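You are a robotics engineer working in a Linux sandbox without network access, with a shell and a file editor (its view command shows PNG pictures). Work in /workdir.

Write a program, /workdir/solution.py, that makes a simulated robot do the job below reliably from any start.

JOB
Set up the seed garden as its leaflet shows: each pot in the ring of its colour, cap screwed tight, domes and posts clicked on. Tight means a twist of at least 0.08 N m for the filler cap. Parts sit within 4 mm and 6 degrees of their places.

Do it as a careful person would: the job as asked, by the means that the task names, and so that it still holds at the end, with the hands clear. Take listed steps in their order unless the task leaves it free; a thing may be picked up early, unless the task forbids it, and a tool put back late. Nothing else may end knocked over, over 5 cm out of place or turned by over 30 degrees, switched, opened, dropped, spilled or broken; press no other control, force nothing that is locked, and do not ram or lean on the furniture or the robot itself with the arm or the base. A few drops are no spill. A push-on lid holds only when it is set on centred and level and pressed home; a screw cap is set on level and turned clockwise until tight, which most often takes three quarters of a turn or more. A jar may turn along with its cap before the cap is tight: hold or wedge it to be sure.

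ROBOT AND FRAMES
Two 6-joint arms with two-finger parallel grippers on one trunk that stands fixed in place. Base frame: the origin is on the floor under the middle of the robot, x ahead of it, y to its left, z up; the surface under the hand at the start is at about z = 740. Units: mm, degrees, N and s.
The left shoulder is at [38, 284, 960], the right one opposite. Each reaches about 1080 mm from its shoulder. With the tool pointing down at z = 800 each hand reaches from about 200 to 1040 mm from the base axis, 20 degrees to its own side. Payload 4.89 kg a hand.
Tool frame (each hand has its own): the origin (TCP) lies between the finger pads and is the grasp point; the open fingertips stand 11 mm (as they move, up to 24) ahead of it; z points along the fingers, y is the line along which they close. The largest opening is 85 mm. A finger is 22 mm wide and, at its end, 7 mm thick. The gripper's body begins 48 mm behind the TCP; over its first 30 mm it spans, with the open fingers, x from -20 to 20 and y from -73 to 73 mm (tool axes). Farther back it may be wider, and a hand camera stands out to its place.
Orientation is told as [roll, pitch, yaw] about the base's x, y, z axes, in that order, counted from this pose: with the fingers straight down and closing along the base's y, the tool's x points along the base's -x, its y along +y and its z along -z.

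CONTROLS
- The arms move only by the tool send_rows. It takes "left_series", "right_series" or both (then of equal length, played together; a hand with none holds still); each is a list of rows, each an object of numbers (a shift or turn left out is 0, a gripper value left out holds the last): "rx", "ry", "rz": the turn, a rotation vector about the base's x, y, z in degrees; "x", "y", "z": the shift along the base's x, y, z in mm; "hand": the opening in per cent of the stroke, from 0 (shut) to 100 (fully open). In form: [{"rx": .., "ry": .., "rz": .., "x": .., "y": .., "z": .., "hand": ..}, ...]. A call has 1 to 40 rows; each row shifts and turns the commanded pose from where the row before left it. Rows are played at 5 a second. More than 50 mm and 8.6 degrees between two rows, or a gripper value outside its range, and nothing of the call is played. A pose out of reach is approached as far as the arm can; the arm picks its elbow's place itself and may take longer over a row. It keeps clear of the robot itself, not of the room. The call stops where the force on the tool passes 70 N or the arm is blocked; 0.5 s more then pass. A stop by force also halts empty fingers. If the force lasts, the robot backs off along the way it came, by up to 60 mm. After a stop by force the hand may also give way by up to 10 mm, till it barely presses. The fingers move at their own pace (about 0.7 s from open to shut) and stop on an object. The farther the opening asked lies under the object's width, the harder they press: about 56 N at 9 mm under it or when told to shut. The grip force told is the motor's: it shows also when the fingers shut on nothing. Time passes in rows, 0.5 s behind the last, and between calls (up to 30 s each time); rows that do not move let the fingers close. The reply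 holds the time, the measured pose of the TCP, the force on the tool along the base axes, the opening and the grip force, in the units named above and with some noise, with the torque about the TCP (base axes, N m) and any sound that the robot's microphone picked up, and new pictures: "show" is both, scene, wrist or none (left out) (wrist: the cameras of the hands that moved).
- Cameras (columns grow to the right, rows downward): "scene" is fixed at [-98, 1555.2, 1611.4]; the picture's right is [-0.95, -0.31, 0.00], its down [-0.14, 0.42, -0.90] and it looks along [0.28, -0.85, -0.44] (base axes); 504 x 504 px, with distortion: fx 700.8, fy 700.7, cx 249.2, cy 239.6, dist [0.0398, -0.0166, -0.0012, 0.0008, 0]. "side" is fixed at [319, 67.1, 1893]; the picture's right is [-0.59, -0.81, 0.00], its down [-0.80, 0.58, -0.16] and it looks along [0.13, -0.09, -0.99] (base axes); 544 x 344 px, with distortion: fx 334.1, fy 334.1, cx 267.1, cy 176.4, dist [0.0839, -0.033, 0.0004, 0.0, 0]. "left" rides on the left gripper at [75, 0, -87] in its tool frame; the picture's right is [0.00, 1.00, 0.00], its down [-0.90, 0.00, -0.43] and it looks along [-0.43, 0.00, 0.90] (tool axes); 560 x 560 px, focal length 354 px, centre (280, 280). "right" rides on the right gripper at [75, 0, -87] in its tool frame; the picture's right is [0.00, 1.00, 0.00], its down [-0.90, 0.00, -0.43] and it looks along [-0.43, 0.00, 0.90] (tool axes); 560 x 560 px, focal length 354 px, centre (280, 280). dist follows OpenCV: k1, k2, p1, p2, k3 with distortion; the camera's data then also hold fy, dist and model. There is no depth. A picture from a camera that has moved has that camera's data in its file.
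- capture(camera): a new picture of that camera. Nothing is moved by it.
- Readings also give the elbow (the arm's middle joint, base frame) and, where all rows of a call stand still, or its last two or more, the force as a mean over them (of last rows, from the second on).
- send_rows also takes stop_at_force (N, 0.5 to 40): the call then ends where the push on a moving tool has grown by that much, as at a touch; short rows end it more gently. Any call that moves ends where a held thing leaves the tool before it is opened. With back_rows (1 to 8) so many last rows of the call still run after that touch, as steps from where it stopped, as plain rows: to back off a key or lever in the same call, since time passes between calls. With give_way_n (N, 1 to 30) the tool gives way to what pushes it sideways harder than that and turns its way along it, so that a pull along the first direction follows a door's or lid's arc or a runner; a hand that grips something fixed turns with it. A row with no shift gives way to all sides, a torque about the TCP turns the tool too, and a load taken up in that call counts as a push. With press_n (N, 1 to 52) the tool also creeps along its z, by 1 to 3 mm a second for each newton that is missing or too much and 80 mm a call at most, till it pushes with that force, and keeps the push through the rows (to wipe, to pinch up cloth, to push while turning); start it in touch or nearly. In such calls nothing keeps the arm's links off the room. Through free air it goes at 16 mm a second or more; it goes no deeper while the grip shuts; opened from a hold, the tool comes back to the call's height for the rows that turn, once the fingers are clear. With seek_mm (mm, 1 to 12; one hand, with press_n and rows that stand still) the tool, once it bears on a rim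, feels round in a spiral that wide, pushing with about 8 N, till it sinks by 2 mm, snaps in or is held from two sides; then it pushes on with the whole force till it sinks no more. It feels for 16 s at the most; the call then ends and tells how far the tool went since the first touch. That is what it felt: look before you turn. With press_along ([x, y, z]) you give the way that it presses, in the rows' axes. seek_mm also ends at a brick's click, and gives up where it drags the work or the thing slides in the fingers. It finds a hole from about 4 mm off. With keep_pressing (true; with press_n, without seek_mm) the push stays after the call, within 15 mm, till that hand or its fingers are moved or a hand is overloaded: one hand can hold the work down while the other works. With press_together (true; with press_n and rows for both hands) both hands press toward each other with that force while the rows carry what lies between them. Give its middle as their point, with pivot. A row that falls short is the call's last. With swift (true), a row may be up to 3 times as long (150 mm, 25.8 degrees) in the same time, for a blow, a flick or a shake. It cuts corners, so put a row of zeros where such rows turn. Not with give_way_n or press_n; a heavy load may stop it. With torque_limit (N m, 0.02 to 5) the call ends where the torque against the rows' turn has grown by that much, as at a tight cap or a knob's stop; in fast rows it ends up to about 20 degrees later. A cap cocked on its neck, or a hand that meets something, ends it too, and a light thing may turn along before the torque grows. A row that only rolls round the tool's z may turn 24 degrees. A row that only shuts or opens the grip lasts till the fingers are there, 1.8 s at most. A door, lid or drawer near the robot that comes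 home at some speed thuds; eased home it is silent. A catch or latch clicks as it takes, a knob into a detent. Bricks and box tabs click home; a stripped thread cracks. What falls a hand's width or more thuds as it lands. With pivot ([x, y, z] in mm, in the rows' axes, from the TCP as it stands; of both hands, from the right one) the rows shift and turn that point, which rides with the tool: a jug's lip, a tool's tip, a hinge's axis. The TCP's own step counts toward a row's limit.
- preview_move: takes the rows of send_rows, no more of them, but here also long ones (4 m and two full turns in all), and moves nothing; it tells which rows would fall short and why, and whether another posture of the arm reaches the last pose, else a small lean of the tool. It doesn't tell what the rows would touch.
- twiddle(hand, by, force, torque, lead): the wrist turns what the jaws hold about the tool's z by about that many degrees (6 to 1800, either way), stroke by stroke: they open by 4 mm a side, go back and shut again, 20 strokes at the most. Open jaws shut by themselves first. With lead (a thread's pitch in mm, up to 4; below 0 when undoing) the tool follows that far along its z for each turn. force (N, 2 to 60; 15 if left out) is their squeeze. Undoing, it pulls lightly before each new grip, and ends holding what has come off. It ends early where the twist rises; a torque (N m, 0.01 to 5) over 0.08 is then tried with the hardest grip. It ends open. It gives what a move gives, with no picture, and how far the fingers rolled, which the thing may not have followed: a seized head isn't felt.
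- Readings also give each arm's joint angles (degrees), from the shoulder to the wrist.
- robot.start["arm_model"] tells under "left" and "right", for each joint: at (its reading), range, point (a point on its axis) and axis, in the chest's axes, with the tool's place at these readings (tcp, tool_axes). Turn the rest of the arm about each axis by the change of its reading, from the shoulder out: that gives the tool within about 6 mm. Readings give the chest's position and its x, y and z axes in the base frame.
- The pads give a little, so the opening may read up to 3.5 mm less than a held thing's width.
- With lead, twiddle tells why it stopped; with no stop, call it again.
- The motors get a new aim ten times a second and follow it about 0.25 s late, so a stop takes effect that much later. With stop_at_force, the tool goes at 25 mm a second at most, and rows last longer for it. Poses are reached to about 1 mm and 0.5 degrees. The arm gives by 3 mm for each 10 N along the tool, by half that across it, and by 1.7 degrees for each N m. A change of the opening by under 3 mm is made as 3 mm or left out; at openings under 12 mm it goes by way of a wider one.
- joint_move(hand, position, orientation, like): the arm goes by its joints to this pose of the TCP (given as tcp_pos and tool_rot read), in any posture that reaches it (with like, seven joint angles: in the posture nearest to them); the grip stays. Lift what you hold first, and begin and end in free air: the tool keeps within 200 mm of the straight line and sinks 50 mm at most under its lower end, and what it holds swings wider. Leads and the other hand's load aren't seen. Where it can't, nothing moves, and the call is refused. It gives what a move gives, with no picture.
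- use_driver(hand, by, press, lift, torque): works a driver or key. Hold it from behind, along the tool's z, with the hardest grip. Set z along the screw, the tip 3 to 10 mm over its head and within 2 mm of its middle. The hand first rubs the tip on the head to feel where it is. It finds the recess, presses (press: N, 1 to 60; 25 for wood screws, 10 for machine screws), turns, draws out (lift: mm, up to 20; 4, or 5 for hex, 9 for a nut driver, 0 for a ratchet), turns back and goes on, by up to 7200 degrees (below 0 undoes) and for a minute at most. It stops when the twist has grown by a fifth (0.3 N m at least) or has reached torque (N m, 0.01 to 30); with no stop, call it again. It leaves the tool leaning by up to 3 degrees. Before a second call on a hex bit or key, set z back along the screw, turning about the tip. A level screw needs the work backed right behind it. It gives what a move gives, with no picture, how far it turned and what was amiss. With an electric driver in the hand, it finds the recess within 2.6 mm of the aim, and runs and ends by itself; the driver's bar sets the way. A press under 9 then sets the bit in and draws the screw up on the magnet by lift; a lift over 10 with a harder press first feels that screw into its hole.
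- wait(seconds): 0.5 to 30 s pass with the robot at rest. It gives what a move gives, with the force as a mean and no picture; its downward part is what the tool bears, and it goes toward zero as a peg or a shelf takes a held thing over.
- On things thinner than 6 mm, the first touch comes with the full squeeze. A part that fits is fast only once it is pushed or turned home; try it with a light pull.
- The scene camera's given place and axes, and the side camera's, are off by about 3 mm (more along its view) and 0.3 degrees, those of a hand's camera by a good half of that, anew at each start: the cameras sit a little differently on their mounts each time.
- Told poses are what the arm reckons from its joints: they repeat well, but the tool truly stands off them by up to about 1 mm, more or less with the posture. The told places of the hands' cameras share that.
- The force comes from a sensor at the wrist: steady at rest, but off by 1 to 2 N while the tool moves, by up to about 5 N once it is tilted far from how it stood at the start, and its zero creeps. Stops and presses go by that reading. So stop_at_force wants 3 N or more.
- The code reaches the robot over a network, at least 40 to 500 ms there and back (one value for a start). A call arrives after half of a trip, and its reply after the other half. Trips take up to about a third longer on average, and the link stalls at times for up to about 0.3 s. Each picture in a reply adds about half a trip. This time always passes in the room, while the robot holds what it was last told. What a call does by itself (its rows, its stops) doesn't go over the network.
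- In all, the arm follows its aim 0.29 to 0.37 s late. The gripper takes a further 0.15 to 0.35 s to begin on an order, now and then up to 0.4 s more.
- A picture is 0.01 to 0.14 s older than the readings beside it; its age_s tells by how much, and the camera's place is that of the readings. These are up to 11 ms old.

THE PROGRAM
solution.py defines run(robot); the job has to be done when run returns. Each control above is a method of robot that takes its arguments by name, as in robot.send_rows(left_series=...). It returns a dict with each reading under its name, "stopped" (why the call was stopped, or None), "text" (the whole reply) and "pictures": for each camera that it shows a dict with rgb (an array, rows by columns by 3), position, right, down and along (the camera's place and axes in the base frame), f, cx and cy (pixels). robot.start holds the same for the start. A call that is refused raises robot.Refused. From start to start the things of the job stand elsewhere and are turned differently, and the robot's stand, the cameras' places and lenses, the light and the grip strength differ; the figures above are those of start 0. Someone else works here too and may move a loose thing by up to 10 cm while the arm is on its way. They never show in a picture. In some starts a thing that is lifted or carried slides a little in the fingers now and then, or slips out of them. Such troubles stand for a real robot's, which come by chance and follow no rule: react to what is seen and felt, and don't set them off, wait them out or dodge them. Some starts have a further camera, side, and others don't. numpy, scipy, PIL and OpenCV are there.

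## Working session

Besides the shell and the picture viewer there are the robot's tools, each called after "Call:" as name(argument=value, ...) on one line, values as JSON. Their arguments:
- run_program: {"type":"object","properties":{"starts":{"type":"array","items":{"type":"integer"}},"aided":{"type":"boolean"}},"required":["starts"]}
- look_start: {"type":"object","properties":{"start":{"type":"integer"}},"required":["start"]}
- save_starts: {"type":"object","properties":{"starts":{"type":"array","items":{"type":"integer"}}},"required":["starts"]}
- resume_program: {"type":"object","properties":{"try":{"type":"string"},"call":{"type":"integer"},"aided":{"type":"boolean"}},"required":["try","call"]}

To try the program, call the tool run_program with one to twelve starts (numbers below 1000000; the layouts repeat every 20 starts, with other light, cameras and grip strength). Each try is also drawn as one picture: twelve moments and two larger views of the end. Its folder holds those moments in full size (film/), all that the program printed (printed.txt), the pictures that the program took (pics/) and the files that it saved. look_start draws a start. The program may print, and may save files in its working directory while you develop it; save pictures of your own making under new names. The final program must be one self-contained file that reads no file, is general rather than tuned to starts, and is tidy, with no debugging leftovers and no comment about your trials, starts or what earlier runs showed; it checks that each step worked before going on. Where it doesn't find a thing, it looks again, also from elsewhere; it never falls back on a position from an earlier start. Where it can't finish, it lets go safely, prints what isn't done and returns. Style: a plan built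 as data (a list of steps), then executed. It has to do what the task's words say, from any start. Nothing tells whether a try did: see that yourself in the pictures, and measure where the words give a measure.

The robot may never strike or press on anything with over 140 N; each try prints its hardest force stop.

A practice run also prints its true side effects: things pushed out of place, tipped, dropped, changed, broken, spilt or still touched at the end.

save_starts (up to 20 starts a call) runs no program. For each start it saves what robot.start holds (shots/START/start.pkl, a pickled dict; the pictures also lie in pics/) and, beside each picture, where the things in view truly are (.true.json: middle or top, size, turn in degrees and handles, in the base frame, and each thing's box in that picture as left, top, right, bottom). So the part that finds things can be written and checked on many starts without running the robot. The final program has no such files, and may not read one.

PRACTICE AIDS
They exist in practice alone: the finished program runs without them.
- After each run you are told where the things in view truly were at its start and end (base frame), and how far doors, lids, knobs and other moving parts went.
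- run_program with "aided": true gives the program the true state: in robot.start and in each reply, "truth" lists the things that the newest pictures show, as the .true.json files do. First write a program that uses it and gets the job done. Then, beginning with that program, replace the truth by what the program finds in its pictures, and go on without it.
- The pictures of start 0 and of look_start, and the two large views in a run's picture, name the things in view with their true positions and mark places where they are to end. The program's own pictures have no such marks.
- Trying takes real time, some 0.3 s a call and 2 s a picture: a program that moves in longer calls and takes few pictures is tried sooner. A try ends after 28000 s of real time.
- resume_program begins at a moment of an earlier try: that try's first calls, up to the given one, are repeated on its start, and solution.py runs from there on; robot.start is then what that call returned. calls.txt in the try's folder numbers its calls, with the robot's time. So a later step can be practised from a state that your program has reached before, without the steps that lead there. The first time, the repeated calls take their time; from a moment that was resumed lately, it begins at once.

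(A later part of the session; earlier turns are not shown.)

```bash
cd /workdir && wc -l src/*.py && cat build.py && cat x_slip2.py
```

```text
  146 src/hooks.py
  733 src/p1_vision.py
  163 src/p2_arm.py
  428 src/p3_bench.py
  233 src/p4_job.py
 1703 total
"""build.py final | dev [last=N] [resume=runs/X:step]"""
import sys,base64,pickle,glob
src=''.join(open(f).read() for f in sorted(glob.glob('/workdir/src/p[0-9]_*.py')))
o=dict(a.split('=') for a in sys.argv[2:])
if sys.argv[1]!='final':
    res=''
    if 'resume' in o:
        d,i=o['resume'].split(':'); b=open(f'{d}/state{i}.pkl','rb').read(); res=base64.b64encode(b).decode(); print('resume at call',pickle.loads(b)['n'])
    src+=f"\n_RESUME={res!r}\n_LAST={o.get('last',99)}\n_SNAP={o.get('snap',1)}\n_FIRST={o.get('first')}\n_AT={o.get('at',0)}\n"+open('/workdir/src/hooks.py').read()
    if 'extra' in o: src+=open(o['extra']).read()
open('/workdir/solution.py','w').write(src); compile(src,'s','exec')

_pl0 = Arm.play
def _pl(self, rows, **o):
    k = _S.get("drop_row")
    if k and self.load and len(rows) > 8 and not o:
        _S["drop_row"] = None; k = min(k, len(rows) - 4); part, self.load = self.load, None
        rows = [dict(r) for r in rows[:k + 2]]; rows[k - 2].update(jaws(part.kind.width + 25))
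        _pl0(self, rows, **o); self.aim = self.tool; part.pose = self.tool @ self.in_hand; part.lost = True
        _S["dropped"] = True; _log("DROPPED", part.name, k)
        raise Mishap("practice drop")
    return _pl0(self, rows, **o)
Arm.play = _pl
def persist(bench, action, *arguments):
    rng = _S.setdefault("rng", np.random.default_rng(int(abs(bench.robot.start["left_tcp_pos"][0] * 10))))
    nm = arguments[0].part if arguments else ""; _S["dropped"] = False; _S["drop_row"] = None; said = []
    if arguments:
        if not all(bench.parts[n].fitted for n in arguments[0].onto): return True
        if nm not in ("deck", "cap", "lamp bar") and rng.random() < _P: _S["drop_row"] = int(rng.integers(7, 19))
    for n in range(7):
        try:
            action(bench, *arguments)
            if said: print(nm, "ok", n, "|".join(said[1:] if _S["dropped"] else said))
            return True
        except (Mishap, bench.robot.Refused) as mishap:
            said.append(str(mishap).replace("the " + nm, "")[-26:])
            if len(said) > 2 and said[-1] == said[-2] or "nowhere" in said[-1]: break
        except Exception: _log(_tb.format_exc()); said.append("EXC " + _tb.format_exc()[-80:]); break
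    _log("FAILED"); print(nm, "FAILED", "|".join(said[1:])); _S["drop_row"] = None
    try: bench.clear_away()
    except Mishap: pass
    return True
_P = 0.55
```

```bash
cd /workdir && cat src/p4_job.py
```

```text
# ---------------------------------------------------------------------------- finishing a joint
# Each of these begins with the part resting in its seat, in the fingers or not,
# and tells whether it was heard or felt to be home.

CAP_TWIST = 0.115   # N m, safely over the 0.08 asked for
SWING = 82          # the wrist screws from this yaw to its opposite


def let_go(bench, arm, part):
    if arm.load:
        bench.release(arm)
    return False


def press_till_click(arm):
    """Pushes ever harder till a click is heard; no fit withstands the last of these forces."""
    for force in (15, 27, 39, 50):
        if not arm.clicked:
            arm.press(force)


def push_home(bench, arm, part):
    """Pushes the part home in the grip; should it slide there, the palm takes over."""
    if not arm.load:
        bench.take_hold(arm, part)
    press_till_click(arm)
    bench.release(arm)
    return arm.clicked


def tap_home(bench, arm, part):
    """Presses a thin part home from above with the shut fingers."""
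    let_go(bench, arm, part)
    bench.fingertips_on(arm, part)
    press_till_click(arm)
    proud = arm.tool[2, 3] - fingertips(0) - part.shape.height - part.seat[2, 3]
    arm.move(above(arm.tool, 20), pace=20, opening=part.width + 10)
    if not arm.clicked and proud > 2:
        bench.take_hold(arm, part)
        raise Mishap(f"the {part.name} sat askew")
    return arm.clicked


def screw_stroke(arm, axis, force):
    """Turns the load clockwise till the wrist is at its end, or till the twist rises and then in small steps.

    The hand bears down, so that deck and tank can neither turn along nor tip.  Tells whether it got tight."""
    def at_yaw(yaw):
        return shift(*axis) @ turn(z=yaw - yaw_of(arm.aim)) @ shift(*-axis) @ arm.aim

    untwisted, yaws = arm.twist(), np.arange(yaw_of(arm.aim), -SWING, -4)[1:41]
    stiff = len(yaws) and arm.press(force, *map(at_yaw, yaws), torque_limit=0.085)
    for _ in range(14 if stiff else 0):
        arm.press(12, arm.aim, at_yaw(yaw_of(arm.aim) - 1.5), keep_pressing=True)
        if arm.twist() - untwisted > CAP_TWIST:
            return True
    return False


def screw_tight(bench, arm, part):
    """Screws the cap down stroke by stroke.

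    The twist counts only with the fingertips clear of the deck and the deck flat on the tank."""
    if not arm.load:
        bench.take_hold(arm, part)
    deck, tight = bench.parts["deck"], False
    height = part.seat[2, 3] + part.kind.grip[2] + 2
    for stroke in range(8):
        if stroke:
            again = at_height(moved_to(pointing(SWING), carry(deck.pose, [*NECK, 0])), height)
            arm.move(at_height(again, arm.aim[2, 3]), within=1)
            arm.sink(again)
            bench.close_on(arm, part)
        tight = screw_stroke(arm, origin(arm.tool if stroke else part.pose), 10 if stroke else 5)
        tight &= stroke > 0 and arm.tool[2, 3] > height - 4
        bench.release(arm)
        part.fitted = True
        if tight or not bench.follow(deck, [arm.look()], 0.6):
            break
    if carry_out(bench, LAY_DECK) or not tight:
        raise Mishap(f"the {part.name} is not surely tight")
    return False


# ---------------------------------------------------------------------------- the plan

@dataclass(eq=False)
class Step:
    part: str
    onto: tuple         # the one or two parts that take it
    seat: tuple         # its origin in their frame
    depth: float        # how far it goes in
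    finish: callable = let_go
    proud: float = 6    # how far over its seat it may come to rest before it is finished
    drop: float = 0     # the last of the way, where the fingers cannot follow


POT_ORDER = list(enumerate(("orange", "yellow", "purple", "green"), 1))
LAY_DECK = Step("deck", ("tank",), (0, 0, 68.2), 34, proud=3)
PLAN = [
    Step("float", ("tank",), (*SLEEVE, 22.3), 12),
    LAY_DECK,
    Step("cap", ("deck",), (*NECK, 11.8), 10, screw_tight),
    *[Step(f"{colour} pot", ("deck",), (*RINGS[colour], -30.5), 41) for _, colour in POT_ORDER],
    *[Step(f"sponge {number}", (f"{colour} pot",), (0, 0, 3), 57, proud=18, drop=9) for number, colour in POT_ORDER],
    *[Step(f"dome {number}", (f"{colour} pot",), (0, 0, 53.5), 15, tap_home, proud=4.5)
      for number, colour in POT_ORDER],
    *[Step(f"post {number}", (f"lug {number}",), (0, 0, 29.5), 14, push_home) for number in (1, 2)],
    Step("lamp bar", ("post 1", "post 2"), (0, 0, 140), 16)]


def seat_of(bench, step):
    first, last = (bench.parts[step.onto[index]].pose for index in (0, -1))
    if len(step.onto) == 2:
        way = origin(first) - origin(last)
        first = shift(*origin(last) + way / 2) @ turn(z=np.degrees(np.arctan2(way[1], way[0])))
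    return first @ shift(*step.seat)


def placing(bench, arm, step):
    """The hand's pose at which its load is in the seat."""
    part = arm.load
    part.seat = seat_of(bench, step)
    tools = [part.seat @ turn(z=twin) @ inverse(arm.in_hand) for twin in part.kind.twins]
    tool = bench.roomiest(arm, tools, part.width + 10, part, yaw_of(arm.tool))
    if tool is None:
        raise Mishap(f"the place of the {part.name} is out of reach")
    return tool


def bring(bench, arm, step):
    """Measures seat and load, and holds the one just over the other."""
    (distance, more_yaw, aside), garden = arm.load.kind.peek, bench.garden
    yaw = yaw_of(placing(bench, arm, step)) + more_yaw
    for base in (bench.parts[name] for name in step.onto):
        target = carry(base.pose, [*step.seat[:2], base.shape.height])
        view = bench.look_at(arm, target, distance, yaw, aside=aside)
        garden_seen = bench.follow(garden, [view], 0.5)
        if not (base is not garden and bench.follow(base, [view], 0.4) or garden_seen):
            bench.hunt(arm, garden)
            raise Mishap(f"the {base.name} is not where it was")
    bench.measure_load(arm, view)
    bench.travel(arm, above(placing(bench, arm, step), step.depth + 22))
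    bench.measure_load(arm, arm.look())


def lower(bench, arm, step):
    """Lowers the load into its seat by feel.

    Where it sticks, the hand yields to it under a light push, and else tries again a little to the side."""
    seated = placing(bench, arm, step)
    bottom = seated[2, 3] + (step.drop or -8)

    def is_in(doubt=0.0):
        return arm.clicked or arm.tool[2, 3] - seated[2, 3] < step.proud - doubt

    for attempt in range(12):
        goal = shift(*carry(turn(z=137.5 * attempt), [0.9 * np.sqrt(attempt), 0, 0])) @ seated
        arm.move(above(goal, step.depth + 4), pace=20, within=0.8)
        gap = arm.feel(at_height(goal, bottom))
        if not is_in(doubt=1.2):
            arm.press(10, give_way_n=2)
            gap = arm.feel(above(arm.tool, 1), at_height(arm.tool, bottom))
        if is_in() and (step.drop or gap > 1):
            return
        fell_through = is_in()
        arm.move(at_height(arm.tool, seated[2, 3] + step.depth + 4), pace=10)
        if fell_through:
            break
    raise Mishap(f"the {step.part} did not find its seat")


def sits(bench, arm, step, proud=4.0):
    """Measures the part from near by and from above; tells whether it sits in its seat, or so far proud of it."""
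    part, near = bench.parts[step.part], arm.look()
    part.shape = part.kind.seated or part.kind.shape
    top = carry(seat_of(bench, step), [0, 0, part.shape.height])
    part.pose = moved_to(part.pose, origin(seat_of(bench, step)))
    far = bench.look_at(arm, top, 190 if part.shape.round else 330, yaw_of(arm.tool))
    if bench.parts["deck"].fitted:
        bench.follow(bench.garden, [far], 0.5)
    part.seat = seat = seat_of(bench, step)
    if len(part.kind.twins) == 2 and length(turn_between(seat, part.pose)) > 90:
        seat = seat @ turn(z=180)
    found = bench.measure(part, [far, near], seat, rise=3)
    miss, askew = origin(found.pose) - origin(seat), turn_between(seat, found.pose)
    part.pose, part.fitted, part.lost = found.pose, False, found.score < 0.8 * part.kind.sure
    if part.lost or length(miss[:2]) > 4 or not -6 < miss[2] < proud or length(askew[:2]) > 1.5 or abs(askew[2]) > 3:
        return False
    part.pose = at_height(bench.measure(part, [far], seat).pose, seat[2, 3])
    return True


def carry_out(bench, step):
    """Does what is left to do of the step; tells whether the part had to be set in."""
    part, arm = bench.parts[step.part], bench.working
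    at_seat = not arm.load and length((origin(part.pose) - origin(seat_of(bench, step)))[:2]) < 40
    astray = not (at_seat and sits(bench, arm, step, min(step.proud, 6)))
    if astray:
        if not arm.load:
            arm = bench.fetch(part)
        bring(bench, arm, step)
        lower(bench, arm, step)
    if step.finish(bench, arm, part):
        part.pose = part.seat
    elif not sits(bench, arm, step):
        if not part.lost:
            bench.take_hold(arm, part)
        raise Mishap(f"the {part.name} does not sit in its place")
    part.shape, part.fitted, part.lost = part.kind.seated or part.kind.shape, True, False
    return astray


def persist(bench, action, *arguments):
    """Takes the action up afresh after each mishap; tells whether it came off."""
    for _ in range(10):
        try:
            action(bench, *arguments)
            return True
        except (Mishap, bench.robot.Refused) as mishap:
            print(f"Taking it up again: {mishap}")
    return False


def run(robot):
    bench, steps = Bench(robot), list(PLAN)
    if persist(bench, Bench.survey):
        while steps and persist(bench, carry_out, steps[0]):
            steps.pop(0)
    persist(bench, Bench.clear_away)
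    print("Not done: " + ", ".join(step.part for step in steps) if steps else "The seed garden is set up.")
```

```bash
cd /workdir && cat src/p2_arm.py src/p3_bench.py
```

```text
# ---------------------------------------------------------------------------- arms

DOWN = turn(y=180)
STILL = [{"x": 0.0}]
STROKE = 85.3
YAW_LIMIT = 136


class Mishap(Exception):
    """Something went otherwise than planned, so that the step has to be taken up afresh."""


def pointing(yaw, pitch=0.0):
    return turn(z=yaw) @ turn(y=pitch) @ DOWN


def yaw_of(tool):
    """The tool's turn about the vertical, apart from its lean."""
    *_, z, w = Rotation.from_matrix((tool @ DOWN)[:3, :3]).as_quat()
    return float((np.degrees(2 * np.arctan2(z, w)) + 180) % 360 - 180)


def swung(tool, angle):
    """The pose swung round the line between the hand's pads."""
    return tool @ shift(z=12) @ turn(y=angle) @ shift(z=-12)


def above(pose, height):
    return shift(z=height) @ pose


def at_height(pose, z):
    return above(pose, z - pose[2, 3])


def jaws(opening):
    return {} if opening is None else {"hand": float(np.clip(100 * opening / STROKE, 0, 100))}


class Arm:
    """One arm: its readings, the pose that it was last told, its camera and what it holds."""

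    def __init__(self, robot, side):
        self.robot, self.side = robot, side
        self.outward = 1 if side == "left" else -1
        self.rig, self.calibrated = Rig(np.eye(4)), False
        self.load, self.in_hand = None, None  # the part in the fingers and its pose in the tool frame
        self.clicked = False
        self.note(robot.start)
        self.aim = self.tool
        picture = robot.start["pictures"][side]
        axes = Rotation.from_matrix(np.array([picture["right"], picture["down"], picture["along"]]).T)
        self.rig.mount = inverse(self.tool) @ shift(*picture["position"]) @ turn(*axes.as_rotvec(degrees=True))

    @property
    def tool(self):
        return self.rig.tool(self.reading)

    def note(self, reply):
        side = self.side
        attitude = Rotation.from_euler("xyz", reply[f"{side}_tool_rot"], degrees=True).as_rotvec(degrees=True)
        self.reading = shift(*reply[f"{side}_tcp_pos"]) @ turn(*attitude) @ DOWN
        self.opening, self.grip_force = reply[f"{side}_grip_width"], reply[f"{side}_grasp_force"]
        self.clicked |= any(line.startswith("heard") and ("snap" in line or "click" in line)
                            for line in reply["text"].splitlines())
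        if self.load:
            self.load.pose = self.tool @ self.in_hand
        return reply

    def grips(self, part):
        return self.grip_force > 1.2 and abs(self.opening - part.width + 2) < 5

    def play(self, rows, **options):
        """Plays the rows; tells why they were stopped, or None."""
        for first in range(0, len(rows), 40):
            reply = self.note(self.robot.send_rows(**{f"{self.side}_series": rows[first:first + 40]}, **options))
            if reply["stopped"] or "press_n" in options:
                self.aim = self.tool
            if self.load and not self.grips(self.load):
                part, self.load = self.load, None
                part.lost = True
                raise Mishap(f"the {part.name} slipped out of the fingers")
            if reply["stopped"]:
                return reply["stopped"]
        return None

    def rows_to(self, goal, pace, arc=8):
        """Rows of at most pace mm and arc degrees straight to the goal, turning the way that the wrist allows."""
        swing = yaw_of(goal) - yaw_of(self.aim)
        if abs(swing) > 150:
            halfway = moved_to(turn(z=swing / 2) @ self.aim, (origin(self.aim) + origin(goal)) / 2)
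            return self.rows_to(halfway, pace, arc) + self.rows_to(goal, pace, arc)
        way, spin = origin(goal) - origin(self.aim), turn_between(self.aim, goal)
        steps = int(max(length(way) / pace, length(spin) / arc)) + 1
        self.aim = goal
        return steps * [dict(zip(("x", "y", "z", "rx", "ry", "rz"), (np.r_[way, spin] / steps).tolist()))]

    def reaches(self, *goals):
        aim = self.aim
        rows, self.aim = [row for goal in goals for row in self.rows_to(goal, 200, 45)], aim
        return "fall short" not in self.robot.preview_move(**{f"{self.side}_series": rows})["text"]

    def move(self, *goals, pace=45, opening=None, within=3.0):
        """Goes through free air by way of the goals; the jaws take the opening after the first of them."""
        for _ in range(3):
            legs = [self.rows_to(goal, min(pace, 30) if self.load else pace) + 2 * STILL for goal in goals]
            legs[0][-1] = STILL[0] | jaws(opening)
            stopped = self.play(sum(legs, []))
            if stopped and "left the tool" not in stopped:
                raise Mishap(f"the {self.side} arm was {stopped}")
            if stopped:
                continue
            way, spin = origin(self.tool) - origin(self.aim), turn_between(self.aim, self.tool)
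            miss = max(length(way), 1.5 * length(spin))
            share = 1 if miss > 1.3 else 0.4   # small misses are mostly the motors' steps
            self.aim = moved_to(turn(*share * spin) @ self.aim, origin(self.aim) + share * way)
            if miss < within:
                return
            goals = goals[-1:]
        if length(origin(self.tool) - origin(goals[-1])) > 3:
            raise Mishap(f"the {self.side} arm fell short of its goal")

    def feel(self, *goals, force=5, pace=2):
        """Goes slowly by way of the goals till it touches something; tells how much of the way is left."""
        self.play([row for goal in goals for row in self.rows_to(goal, pace) + STILL], stop_at_force=force)
        return length(origin(goals[-1]) - origin(self.tool))

    def sink(self, *goals, within=3):
        """Goes down among things, ready to stop at a touch."""
        if self.feel(*goals, force=6, pace=5) > within:
            self.move(above(self.tool, 15), pace=10)
            raise Mishap(f"the {self.side} hand met something on its way down")

    def press(self, force, *goals, **options):
        """Pushes down with that force, for a moment or on the way through the goals."""
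        rows = [row for goal in goals for row in self.rows_to(goal, 4)] or 7 * STILL
        return self.play(rows, press_n=force, press_along=[0, 0, -1], **options)

    def twist(self):
        """The torque about the vertical that the hand bears."""
        return np.mean([self.robot.wait(seconds=0.5)[f"{self.side}_wrist_torque"][2] for _ in range(3)])

    def set_opening(self, opening):
        if self.play([jaws(opening)] + 2 * STILL):
            self.play(4 * STILL)
            if abs(self.opening - opening) > 3:
                self.play([jaws(opening)] + 2 * STILL)

    def look(self):
        picture = self.robot.capture(camera=self.side)["pictures"][self.side]
        if self.rig.white is None:
            self.rig.white = white_of(picture["rgb"])
        return View(picture, self.rig, self.reading, self.opening)

    def viewpoint(self, target, distance, yaw, pitch, aside, lean):
        """The pose from which the camera has the target at that distance, in the clear part of its picture.

        The hand leans back toward its shoulder by lean."""
        axis = unit(np.cross(target - [40, 285 * self.outward, 0], [0, 0, 1]))
        attitude, ahead = turn(*lean * axis) @ pointing(yaw, pitch), [-0.18 * distance, aside, distance]
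        return moved_to(attitude, target - carry(attitude, origin(self.rig.mount) + ahead))


# ---------------------------------------------------------------------------- the kit

@dataclass(eq=False)
class Kind:
    """How parts of one shape are told and held."""
    shape: Shape
    sure: float                 # the least score at which a find is believed
    grip: tuple = (0, 0, 0)     # the TCP in the part's frame
    width: float = 0            # between the pads
    squeeze: float = 12         # how far under that width the jaws are driven
    twins: tuple = tuple(range(0, 360, 15))   # the turns that leave the part as it was
    peek: tuple = (190, 0, 0)   # to see past it: the camera's distance, its further yaw, and how far it looks aside
    held: Shape = None          # how it looks in the fingers and in its seat, where that differs
    seated: Shape = None
    racked: bool = False
    soft: bool = False
    spares: tuple = ()          # further grips with their widths, good only for getting it into the open


KIT = {
    "tank": Kind(TANK, 0.56, twins=(0,)),
    "deck": Kind(DECK, 0.65, (*HANDLE, 37), 12, twins=(0,), peek=(300, 90, 60)),
    "lamp bar": Kind(BAR, 0.8, (-34, 0, 24.5), 40, twins=(0, 180), peek=(190, 0, 65),
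                     spares=[((x, 0, 24.5), 40) for x in (130, -130, 160, -160)]),
    "float": Kind(FLOAT, 0.55, (0, 0, 72), 10, spares=[((0, 0, 50), 10), ((0, 0, 21), 26)]),
    "cap": Kind(CAP, 0.6, (0, 0, 26), 34),
    **{f"post {number}": Kind(POST, 0.52, (0, 0, 110), 15, spares=[((0, 0, 85), 15), ((0, 0, 55), 15)])
       for number in (1, 2)},
    **{f"sponge {number}": Kind(SPONGE, 0.66, (0, 0, 73), 24.8, 4.5, held=HELD_SPONGE, racked=True, soft=True,
                                spares=[((0, 0, 50), 22.5), ((0, 0, 30), 20)]) for number in (1, 2, 3, 4)},
    **{f"dome {number}": Kind(DOME, 0.66, (0, 0, 26.5), 41.2, 4.5) for number in (1, 2, 3, 4)},
    **{f"{colour} pot": Kind(POTS[colour], 0.5, (0, 0, 66.5), 41.4, 5, held=BARE_POTS[colour], seated=SEATED_POT,
                             racked=True, spares=[((0, 0, 36), 30)]) for colour in RING_COLOURS}}


class Part(Thing):
    def __init__(self, name, kind, pose, fitted=False):
        super().__init__(kind.shape, pose)
        self.name, self.kind = name, kind
        self.fitted = fitted    # it belongs to the garden and goes where that goes
        self.lost = False       # it has left the fingers and not been seen since
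        self.home = pose        # where it stood at first
        self.seat = None        # where it belongs, as last measured
        self.width = kind.width  # where it is gripped
        self.missed = []        # the holds that have come to nothing since it tumbled


# ---------------------------------------------------------------------------- the workbench

MAT_HEIGHT = 750
MOST_TILT = 62    # of the hand, as it takes or puts down a part
LEANS = (0, 12, 24, 36, 48, 60, 90, 102, 78, 114, 130)   # of the hand to the part


def holds(part, grip, lean, lift=0):
    """The hand's poses for that grip and lean, raised by lift or till they clear what the part rests on."""
    hand = np.concatenate([solid.points() for solid in gripper(part.width)])
    for twin, angle in product(part.kind.twins, {lean, -lean}):
        hold = above(swung(turn(z=twin) @ shift(*grip) @ DOWN, angle), 0 if part.shape.round else 0.14 * lean)
        tool = part.pose @ hold
        rise = max(part.points[:, 2].min() + 1.5 - carry(tool, hand)[:, 2].min(), lift)
        lets_it_stand = lean > MOST_TILT or carry(hold, hand)[:, 2].min() > -7
        if tilt_of(tool @ DOWN) < MOST_TILT and lets_it_stand and (not rise or rise < 12 and abs(tool[2, 1]) < 0.14):
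            yield above(tool, rise)


class Bench:
    """The two arms, and what is known of the things on the table."""

    def __init__(self, robot):
        self.robot = robot
        self.arms = {side: Arm(robot, side) for side in ("left", "right")}
        self.working = None
        self.parts, self.racks, self.level = {}, [], MAT_HEIGHT

    def others(self, *parts):
        return [part for part in self.parts.values() if part not in parts] + self.racks

    @property
    def garden(self):
        """The part by which the place of all that is built together is best seen."""
        return self.parts["deck" if self.parts["deck"].fitted else "tank"]

    # ---- getting about

    def take_arm(self, place):
        """The arm on the side of that place, with the other one out of its way."""
        border = self.parts["tank"].pose[1, 3] - 110 if self.parts else -200
        arm = self.arms["left" if place[1] > border else "right"]
        if arm is not self.working:
            self.park(self.arms["right" if arm.side == "left" else "left"])
            self.working = arm
        return arm

    def park(self, arm):
        self.travel(arm, moved_to(pointing(0), [400, 520 * arm.outward, self.level + 330]))

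    def safe_height(self, arm, start, goal):
        """The TCP's height at which hand and load pass over all that stands near the way."""
        way = np.linspace(origin(start), origin(goal), 20)[:, :2]
        hang, reach = 25, 130
        if arm.load:
            offsets = np.concatenate([carry(pose @ arm.in_hand, arm.load.shape.points) - origin(pose)
                                      for pose in (start, goal)])
            hang, reach = max(hang, -offsets[:, 2].min()), max(reach, 40 + np.hypot(*offsets[:, :2].T).max())
        tops = [other.points[:, 2].max() for other in self.others(arm.load)
                if np.hypot(*(way - origin(other.pose)[:2]).T).min() < reach + other.shape.radius]
        if len(self.parts) < len(KIT):
            tops.append(self.level + POST.height)
        return max(tops + [self.level + 60]) + hang + 18

    def travel(self, arm, goal, **options):
        """Up, across and down."""
        start = arm.aim
        height = max(self.safe_height(arm, start, goal), min(start[2, 3], goal[2, 3]))
        clear = at_height(goal, max(goal[2, 3], self.safe_height(arm, goal, goal)))
        arm.move(*[at_height(pose, height) for pose in (start, clear) if pose[2, 3] < height - 1], clear, **options)
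        if clear[2, 3] > goal[2, 3]:
            arm.sink(goal)

    def look_at(self, arm, target, distance, yaw=0.0, pitch=0.0, aside=0.0, opening=None):
        """A picture of the target: from farther off if things are in the way, at a slant if it is out of reach."""
        for lean in sorted(range(-40, 41, 5), key=abs):
            poses = (arm.viewpoint(target, farther, yaw, pitch, aside, lean) for farther in count(distance, 5))
            pose = next(pose for pose in poses if pose[2, 3] >= self.safe_height(arm, pose, pose))
            if arm.reaches(above(pose, 15)):
                self.travel(arm, pose, opening=opening)
                break
        return arm.look()

    def room(self, tool, opening, part):
        """The gap, as far as it matters, between the hand at that pose and all but the part."""
        points = [carry(self.parts["tank"].pose, LEAFLET), *(other.points for other in self.others(part))]
        local = carry(inverse(tool), np.concatenate(points))
        local = local[(np.hypot(*local[:, :2].T) < 125) & (local[:, 2] < fingertips(opening) - 1)]
        return min(solid.gap(local).min(initial=14) for solid in gripper(opening))

    def roomiest(self, arm, tools, opening, part, yaw, least=-np.inf):
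        """The pose with most room among those that the arm reaches, the nearer to yaw the better; or None."""
        rooms, yaws = np.array([self.room(tool, opening, part) for tool in tools]), np.array([*map(yaw_of, tools)])
        for index in np.argsort(0.01 * abs(yaws - yaw) + 100 * (abs(yaws) > YAW_LIMIT) - rooms):
< truncated lines 307-325 >
..., (-55, -150), (-160, -300), (20, -300), (-55, -450)]:
            missing = [name for name in KIT if name not in self.parts]
            if missing:
                target = origin(tank.pose) + [x, y, 0]
                self.collect(missing, self.look_at(self.take_arm(target), target, 410, 0, 8), target, 170)
        if len(self.parts) < len(KIT):
            raise Mishap("nowhere to be seen: " + ", ".join(name for name in KIT if name not in self.parts))
        for number, peg in enumerate(PEGS, 1):
            name = f"lug {number}"
            self.parts[name] = Part(name, Kind(LUG, 0.4), tank.pose @ shift(*peg), fitted=True)
        for part in self.parts.values():
            if part.kind.racked:
                self.racks.append(Thing(RACK, moved_to(tank.pose, origin(part.pose))))

    def collect(self, names, view, centre, half):
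        """Notes which of these parts the picture shows."""
        finds = {}
        for name in names:
            kind = KIT[name]
            if kind.shape.name not in finds:
                finds[kind.shape.name] = self.candidates(kind, view, centre, half, self.others())
            if finds[kind.shape.name]:
                self.parts[name] = Part(name, kind, finds[kind.shape.name].pop(0).pose, fitted=name == "tank")

    def candidates(self, kind, view, centre, half, others):
        """The believable finds of a kind that stand clear of other things, the best first."""
        turns = (0,) if kind.shape.round else np.arange(0, 360 / len(kind.twins), 5)
        finds = []
        for found in search(kind.shape, view, centre, half, others, turns):
            if found.score >= kind.sure and stands_clear(kind.shape, found.pose, others + finds, 4):
                finds.append(found)
        return finds

    def calibrate(self, arm):
        """Learns how the camera sits on the hand, from the deck seen from several sides."""
        deck = self.parts["deck"]
        middle, others = carry(deck.pose, [0, -10, 10]), self.others(deck)
        views = [self.look_at(arm, middle, distance, yaw, pitch) for distance, yaw, pitch in
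                 [(200, 90, 0), (320, 90, -18), (260, 0, 18), (300, -90, -20), (200, -90, 0)]]
        before = replace(arm.rig)
        found = fit_rig(DECK, fit(DECK, deck.pose, views[-1:], LEVEL_SLACK, others, reaches=(10, 8, 6, 4)).pose,
                        views, others)
        if found.score < 0.7:
            arm.rig.mount, arm.rig.skew = before.mount, before.skew
            self.hunt(arm, deck)
            raise Mishap("the pictures of the deck don't agree")
        if any(other.calibrated for other in self.arms.values()):
            arm.rig.lift = deck.pose[2, 3] - found.pose[2, 3]
        else:
            self.level = found.pose[2, 3]
            for thing in self.others():
                thing.pose = at_height(thing.pose, self.level)
        self.settle(deck, at_height(found.pose, deck.pose[2, 3]))
        arm.aim, arm.calibrated = arm.tool, True

    def settle(self, part, pose):
        """Notes the part's pose; with the garden goes all that is fitted to it."""
        if part is self.garden:
            change = pose @ inverse(part.pose)
            for other in self.parts.values():
                if other.fitted and other is not part:
                    other.pose = change @ other.pose
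        part.pose, part.lost = pose, False

    def measure(self, part, views, pose, rise=0.0):
        """The best fit of the part within a few millimetres of that pose; it or its ends may stand higher by rise."""
        others, slack = self.others(part), (3, 3, rise, *((0, 0, 0) if part.shape.round else (rise / 2, rise / 2, 2)))
        shifts = square(4, 1)
        likeliest = shifts[rough_scores(part.shape, pose, shifts, views[0], 1).argmax()]
        return max((fit(part.shape, guess, views, slack, others)
                    for guess in (pose, shift(*likeliest) @ pose)), key=lambda found: found.score)

    def follow(self, part, views, sure, rise=0.0):
        """Measures the part at its known place; tells whether it is there."""
        found = self.measure(part, views, part.pose, rise)
        there = min(rate(part.shape, found.pose, [view], self.others(part)) for view in views) >= sure
        if there:
            self.settle(part, found.pose)
        return there

    def hunt(self, arm, part):
        """Looks for a part that isn't where it was; one that slipped may have fallen some way back."""
        back = (origin(part.home) - origin(part.pose))[:2] * part.lost
        last = origin(part.pose)[:2] + min(length(back), 70) * unit(back)
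        for offset in [(0, 0), (-130, 0), (0, 170), (0, -170), (90, 0)]:
            finder = self.find_round if part.kind.shape.round else self.find_flat
            for found in finder(arm, part, np.r_[last + offset, self.level]):
                part.shape = part.kind.shape
                self.settle(part, found.pose)
                return
        raise Mishap(f"the {part.name} is nowhere to be seen")

    def find_flat(self, arm, part, centre):
        """Yields finds of a level part: at its old height in the garden, else on the mat or the table."""
        view = self.look_at(arm, centre, 340, 0, 5)
        for height in [part.pose[2, 3]] if part.fitted else (self.level, self.level - 10):
            for found in self.candidates(part.kind, view, np.r_[centre[:2], height], 160, self.others(part)):
                yield replace(found, pose=at_height(found.pose, height))

    def find_round(self, arm, part, centre):
        """Yields finds of a part that may have tumbled; what isn't plain from afar is looked at from near by."""
        shape, tried = part.kind.shape, []

        def finds(target, distance, half):
            views = [self.look_at(arm, target, distance, yaw, pitch, opening=STROKE)
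                     for yaw, pitch in ((0, 5), (90, -15), (-90, -15))]
            return locate(shape, views, target, half, self.level, self.others(part))

        for found in finds(centre + [0, 0, 25], 380, 140):
            middle = carry(found.pose, [0, 0, shape.height / 2])
            if found.score < 0.42 or len(tried) == 3 or any(length(middle - other) < 25 for other in tried):
                continue
            tried.append(middle)
            if found.score < 0.85 or tilt_of(found.pose) > 1 or shape.mouth:
                found = next(iter(finds(middle, 220, 24)), None)
            if found and found.score > 0.5:
                on_mat = tilt_of(found.pose) < 1 and abs(found.pose[2, 3] - self.level) < 4
                yield replace(found, pose=at_height(found.pose, self.level)) if on_mat else found

    def check_neighbours(self, arm, part, view):
        """Makes sure that the loose parts round about still stand where they were seen."""
        for other in list(self.parts.values()):
            if other is part or other.fitted or other.lost or length(origin(other.pose) - origin(part.pose)) > 170:
                continue
            in_sight = len(visible_outline(other.shape, other.pose, view, self.others(other))[0])
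            whole = len(other.shape.outline(carry(inverse(other.pose), origin(view.pose)))[0])
            if in_sight > 0.7 * whole and self.measure(other, [view], other.pose).score < 0.55 * other.kind.sure:
                self.hunt(arm, other)
                raise Mishap(f"the {other.name} has been moved")

    # ---- handling

    def fetch(self, part):
        """Takes hold of the part wherever it is; gives the arm that has it."""
        if part.lost:
            self.hunt(self.working, part)
        arm = self.take_arm(origin(part.pose))
        if not arm.calibrated:
            self.calibrate(arm)
        self.take_hold(arm, part)
        return arm

    def choose_hold(self, arm, part):
        """The plainest hold for which there is room: the hand's pose in the part's frame, and the jaws' opening."""
        kind = part.kind
        grips = [(kind.grip, kind.width), *kind.spares]
        for least, (grip, part.width), lean, lift, play in product((3, 0), grips, LEANS, (0, 6), (20, 10)):
            if (grip, lean, lift) not in part.missed and not (play > 10 and (lean or lift)):
                tool = self.roomiest(arm, list(holds(part, grip, lean, lift)), part.width + play, part, 0, least)
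                if tool is not None:
                    part.missed += [(grip, lean, lift)] * part.lost
                    return inverse(part.pose) @ tool, part.width + play
        raise Mishap(f"there is no room to take hold of the {part.name}")

    def take_hold(self, arm, part):
        """Closes the fingers on the part; one that stands upright is measured from afar and near by on the way."""
        part.lost = tumbled = tilt_of(part.pose) > 10
        (hold, opening), views = self.choose_hold(arm, part), []

        def keep_track():
            views.append(arm.look())
            if not (tumbled or any(self.follow(part, views, 0.8 * part.kind.sure, rise) for rise in (0, 3))):
                self.hunt(arm, part)
                raise Mishap(f"the {part.name} has been moved")
            return part.pose @ hold

        tool = part.pose @ hold
        far, near = max(self.safe_height(arm, tool, tool), tool[2, 3] + 120), part.points[:, 2].max() + 42
        self.travel(arm, at_height(tool, far), opening=opening)
        tool = keep_track()
        self.check_neighbours(arm, part, views[0])
        arm.move(at_height(tool, far))
        arm.sink(at_height(tool, near))
        tool = keep_track()
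        arm.sink(at_height(tool, near - 6), tool, within=7 if tumbled else 3)
        self.close_on(arm, part)
        if length(origin(hold) - part.kind.grip) > (1 if part.shape.round else 50):
            (self.put_aside if part.shape.round else self.drag_home)(arm, part)
            raise Mishap(f"the {part.name} had to be brought into the open first")

    def close_on(self, arm, part):
        kind, opening = part.kind, arm.opening
        arm.set_opening(part.width - kind.squeeze)
        if not arm.grips(part):
            arm.set_opening(opening)
            raise Mishap(f"the fingers did not close on the {part.name}")
        if kind.shape.round:
            part.pose = part.pose @ turn(z=heading(inverse(part.pose) @ arm.tool @ turn(z=90)) - 90)
        flat = (arm.opening + 0.5) / part.width if kind.soft else 1.0
        part.shape = replace(kind.held or kind.shape, flat=flat, tint=None)
        arm.load, arm.in_hand, arm.clicked, part.missed = part, inverse(arm.tool) @ part.pose, False, []

    def open_spots(self, part):
        """A few places on the mat that lie far from all else, within the bounds of where the kit stood."""
        homes = np.array([origin(other.home)[:2] for other in self.parts.values()])
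        spots = np.array(list(product(*map(np.arange, homes.min(axis=0), homes.max(axis=0), (30, 50)))))
        gaps, _ = KDTree(np.concatenate([other.points[:, :2] for other in self.others(part)])).query(spots)
        merits = np.minimum(gaps, 90) - 0.05 * np.hypot(*(spots - origin(part.pose)[:2]).T)
        return [np.r_[spot, self.level] for spot in spots[np.argsort(-merits)[:8]]]

    def put_aside(self, arm, part):
        """Puts the load down in the open: upright, or else on its side so that it can be taken by its top."""
        kind, upright = part.kind, tilt_of(arm.in_hand @ DOWN) < MOST_TILT
        for spot, angle, twin in product(self.open_spots(part), (90, -90, 180, 45, -45, 135, -135, 0), (0, 180)):
            pose = turn(z=angle) @ turn(y=0 if upright else kind.shape.resting_tilt) @ turn(z=twin)
            points = carry(pose, kind.shape.points)
            part.pose = pose = shift(*spot - [*points.mean(axis=0)[:2], points[:, 2].min()]) @ pose
            now = [pose @ inverse(arm.in_hand)]
            then = [tool for lean in ((0,) if upright else (48, 60)) for tool in holds(part, kind.grip, lean)]
            if tilt_of(now[0] @ DOWN) < MOST_TILT and all(
                    self.roomiest(arm, tools, part.width + 10, part, 0, 4) is not None for tools in (now, then)):
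                self.travel(arm, above(now[0], 25))
                arm.feel(above(now[0], -12), force=3)
                self.release(arm)
                part.home = pose
                return

    def drag_home(self, arm, part):
        """Drags the load back over the mat toward where it lay at first."""
        way = (origin(part.home) - origin(part.pose))[:2]
        arm.feel(above(arm.aim, 2), shift(*way, 2) @ arm.aim, force=12, pace=5)
        self.release(arm)

    def fingertips_on(self, arm, part):
        """Sets the shut fingers on the middle of the part's top."""
        top = carry(part.pose, [0, 0, part.shape.height]) + [0, 0, fingertips(0)]
        tools = [moved_to(pointing(yaw), top) for yaw in [yaw_of(arm.tool), *range(-135, 136, 15)]]
        tool = self.roomiest(arm, tools, 0, part, yaw_of(arm.tool))
        if tool is None:
            raise Mishap(f"the {part.name} is out of reach")
        self.travel(arm, above(tool, 22), opening=0, within=1.5)
        if arm.feel(above(tool, -6)) < 1:
            raise Mishap(f"the {part.name} cannot be felt")

    def measure_load(self, arm, view):
        """Measures how the load sits in the fingers, where it may have slid or swung."""
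        part, tool = arm.load, arm.tool
        shifts = np.array([(x, 0, z) for x in (-1, 0, 1) for z in range(-4, 25)]) @ tool[:3, :3].T
        seeds = []
        for swing in range(-24, 25, 3):
            pose = swung(tool, swing) @ arm.in_hand
            scores = rough_scores(part.shape, pose, shifts, view, 1)
            seeds.append((scores.max() + (swing == 0), shift(*shifts[scores.argmax()]) @ pose))
        slack = (0.8, 0.8, 3, 0.3, 1, 0 if part.shape.round else 0.5)
        finds = [fit(part.shape, pose, [view], slack, frame=tool @ shift(z=12))
                 for pose in [part.pose] + [pose for _, pose in sorted(seeds, key=lambda seed: -seed[0])[:3]]]
        found = max(finds, key=lambda thing: thing.score - 0.08 * (thing is not finds[0])
                    - min(0.03 * length(turn_between(part.pose, thing.pose)), 0.2))
        if found.score > (0.3 if found is finds[0] else 0.45):
            arm.in_hand, part.pose = inverse(tool) @ found.pose, found.pose

    def release(self, arm):
        """Opens the fingers and lifts them clear of the part."""
        part, arm.load = arm.load, None
        part.lost = True
        arm.set_opening(part.width + 10)
        arm.move(at_height(arm.aim, part.points[:, 2].max() + 36), pace=20)

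    def clear_away(self):
        """Stands what is still in the fingers back where it was taken from, and parks the arms."""
        for arm in self.arms.values():
            if arm.load:
                home = arm.load.home @ inverse(arm.in_hand)
                self.travel(arm, above(home, 30))
                arm.feel(above(home, -3))
                self.release(arm)
            self.park(arm)
```

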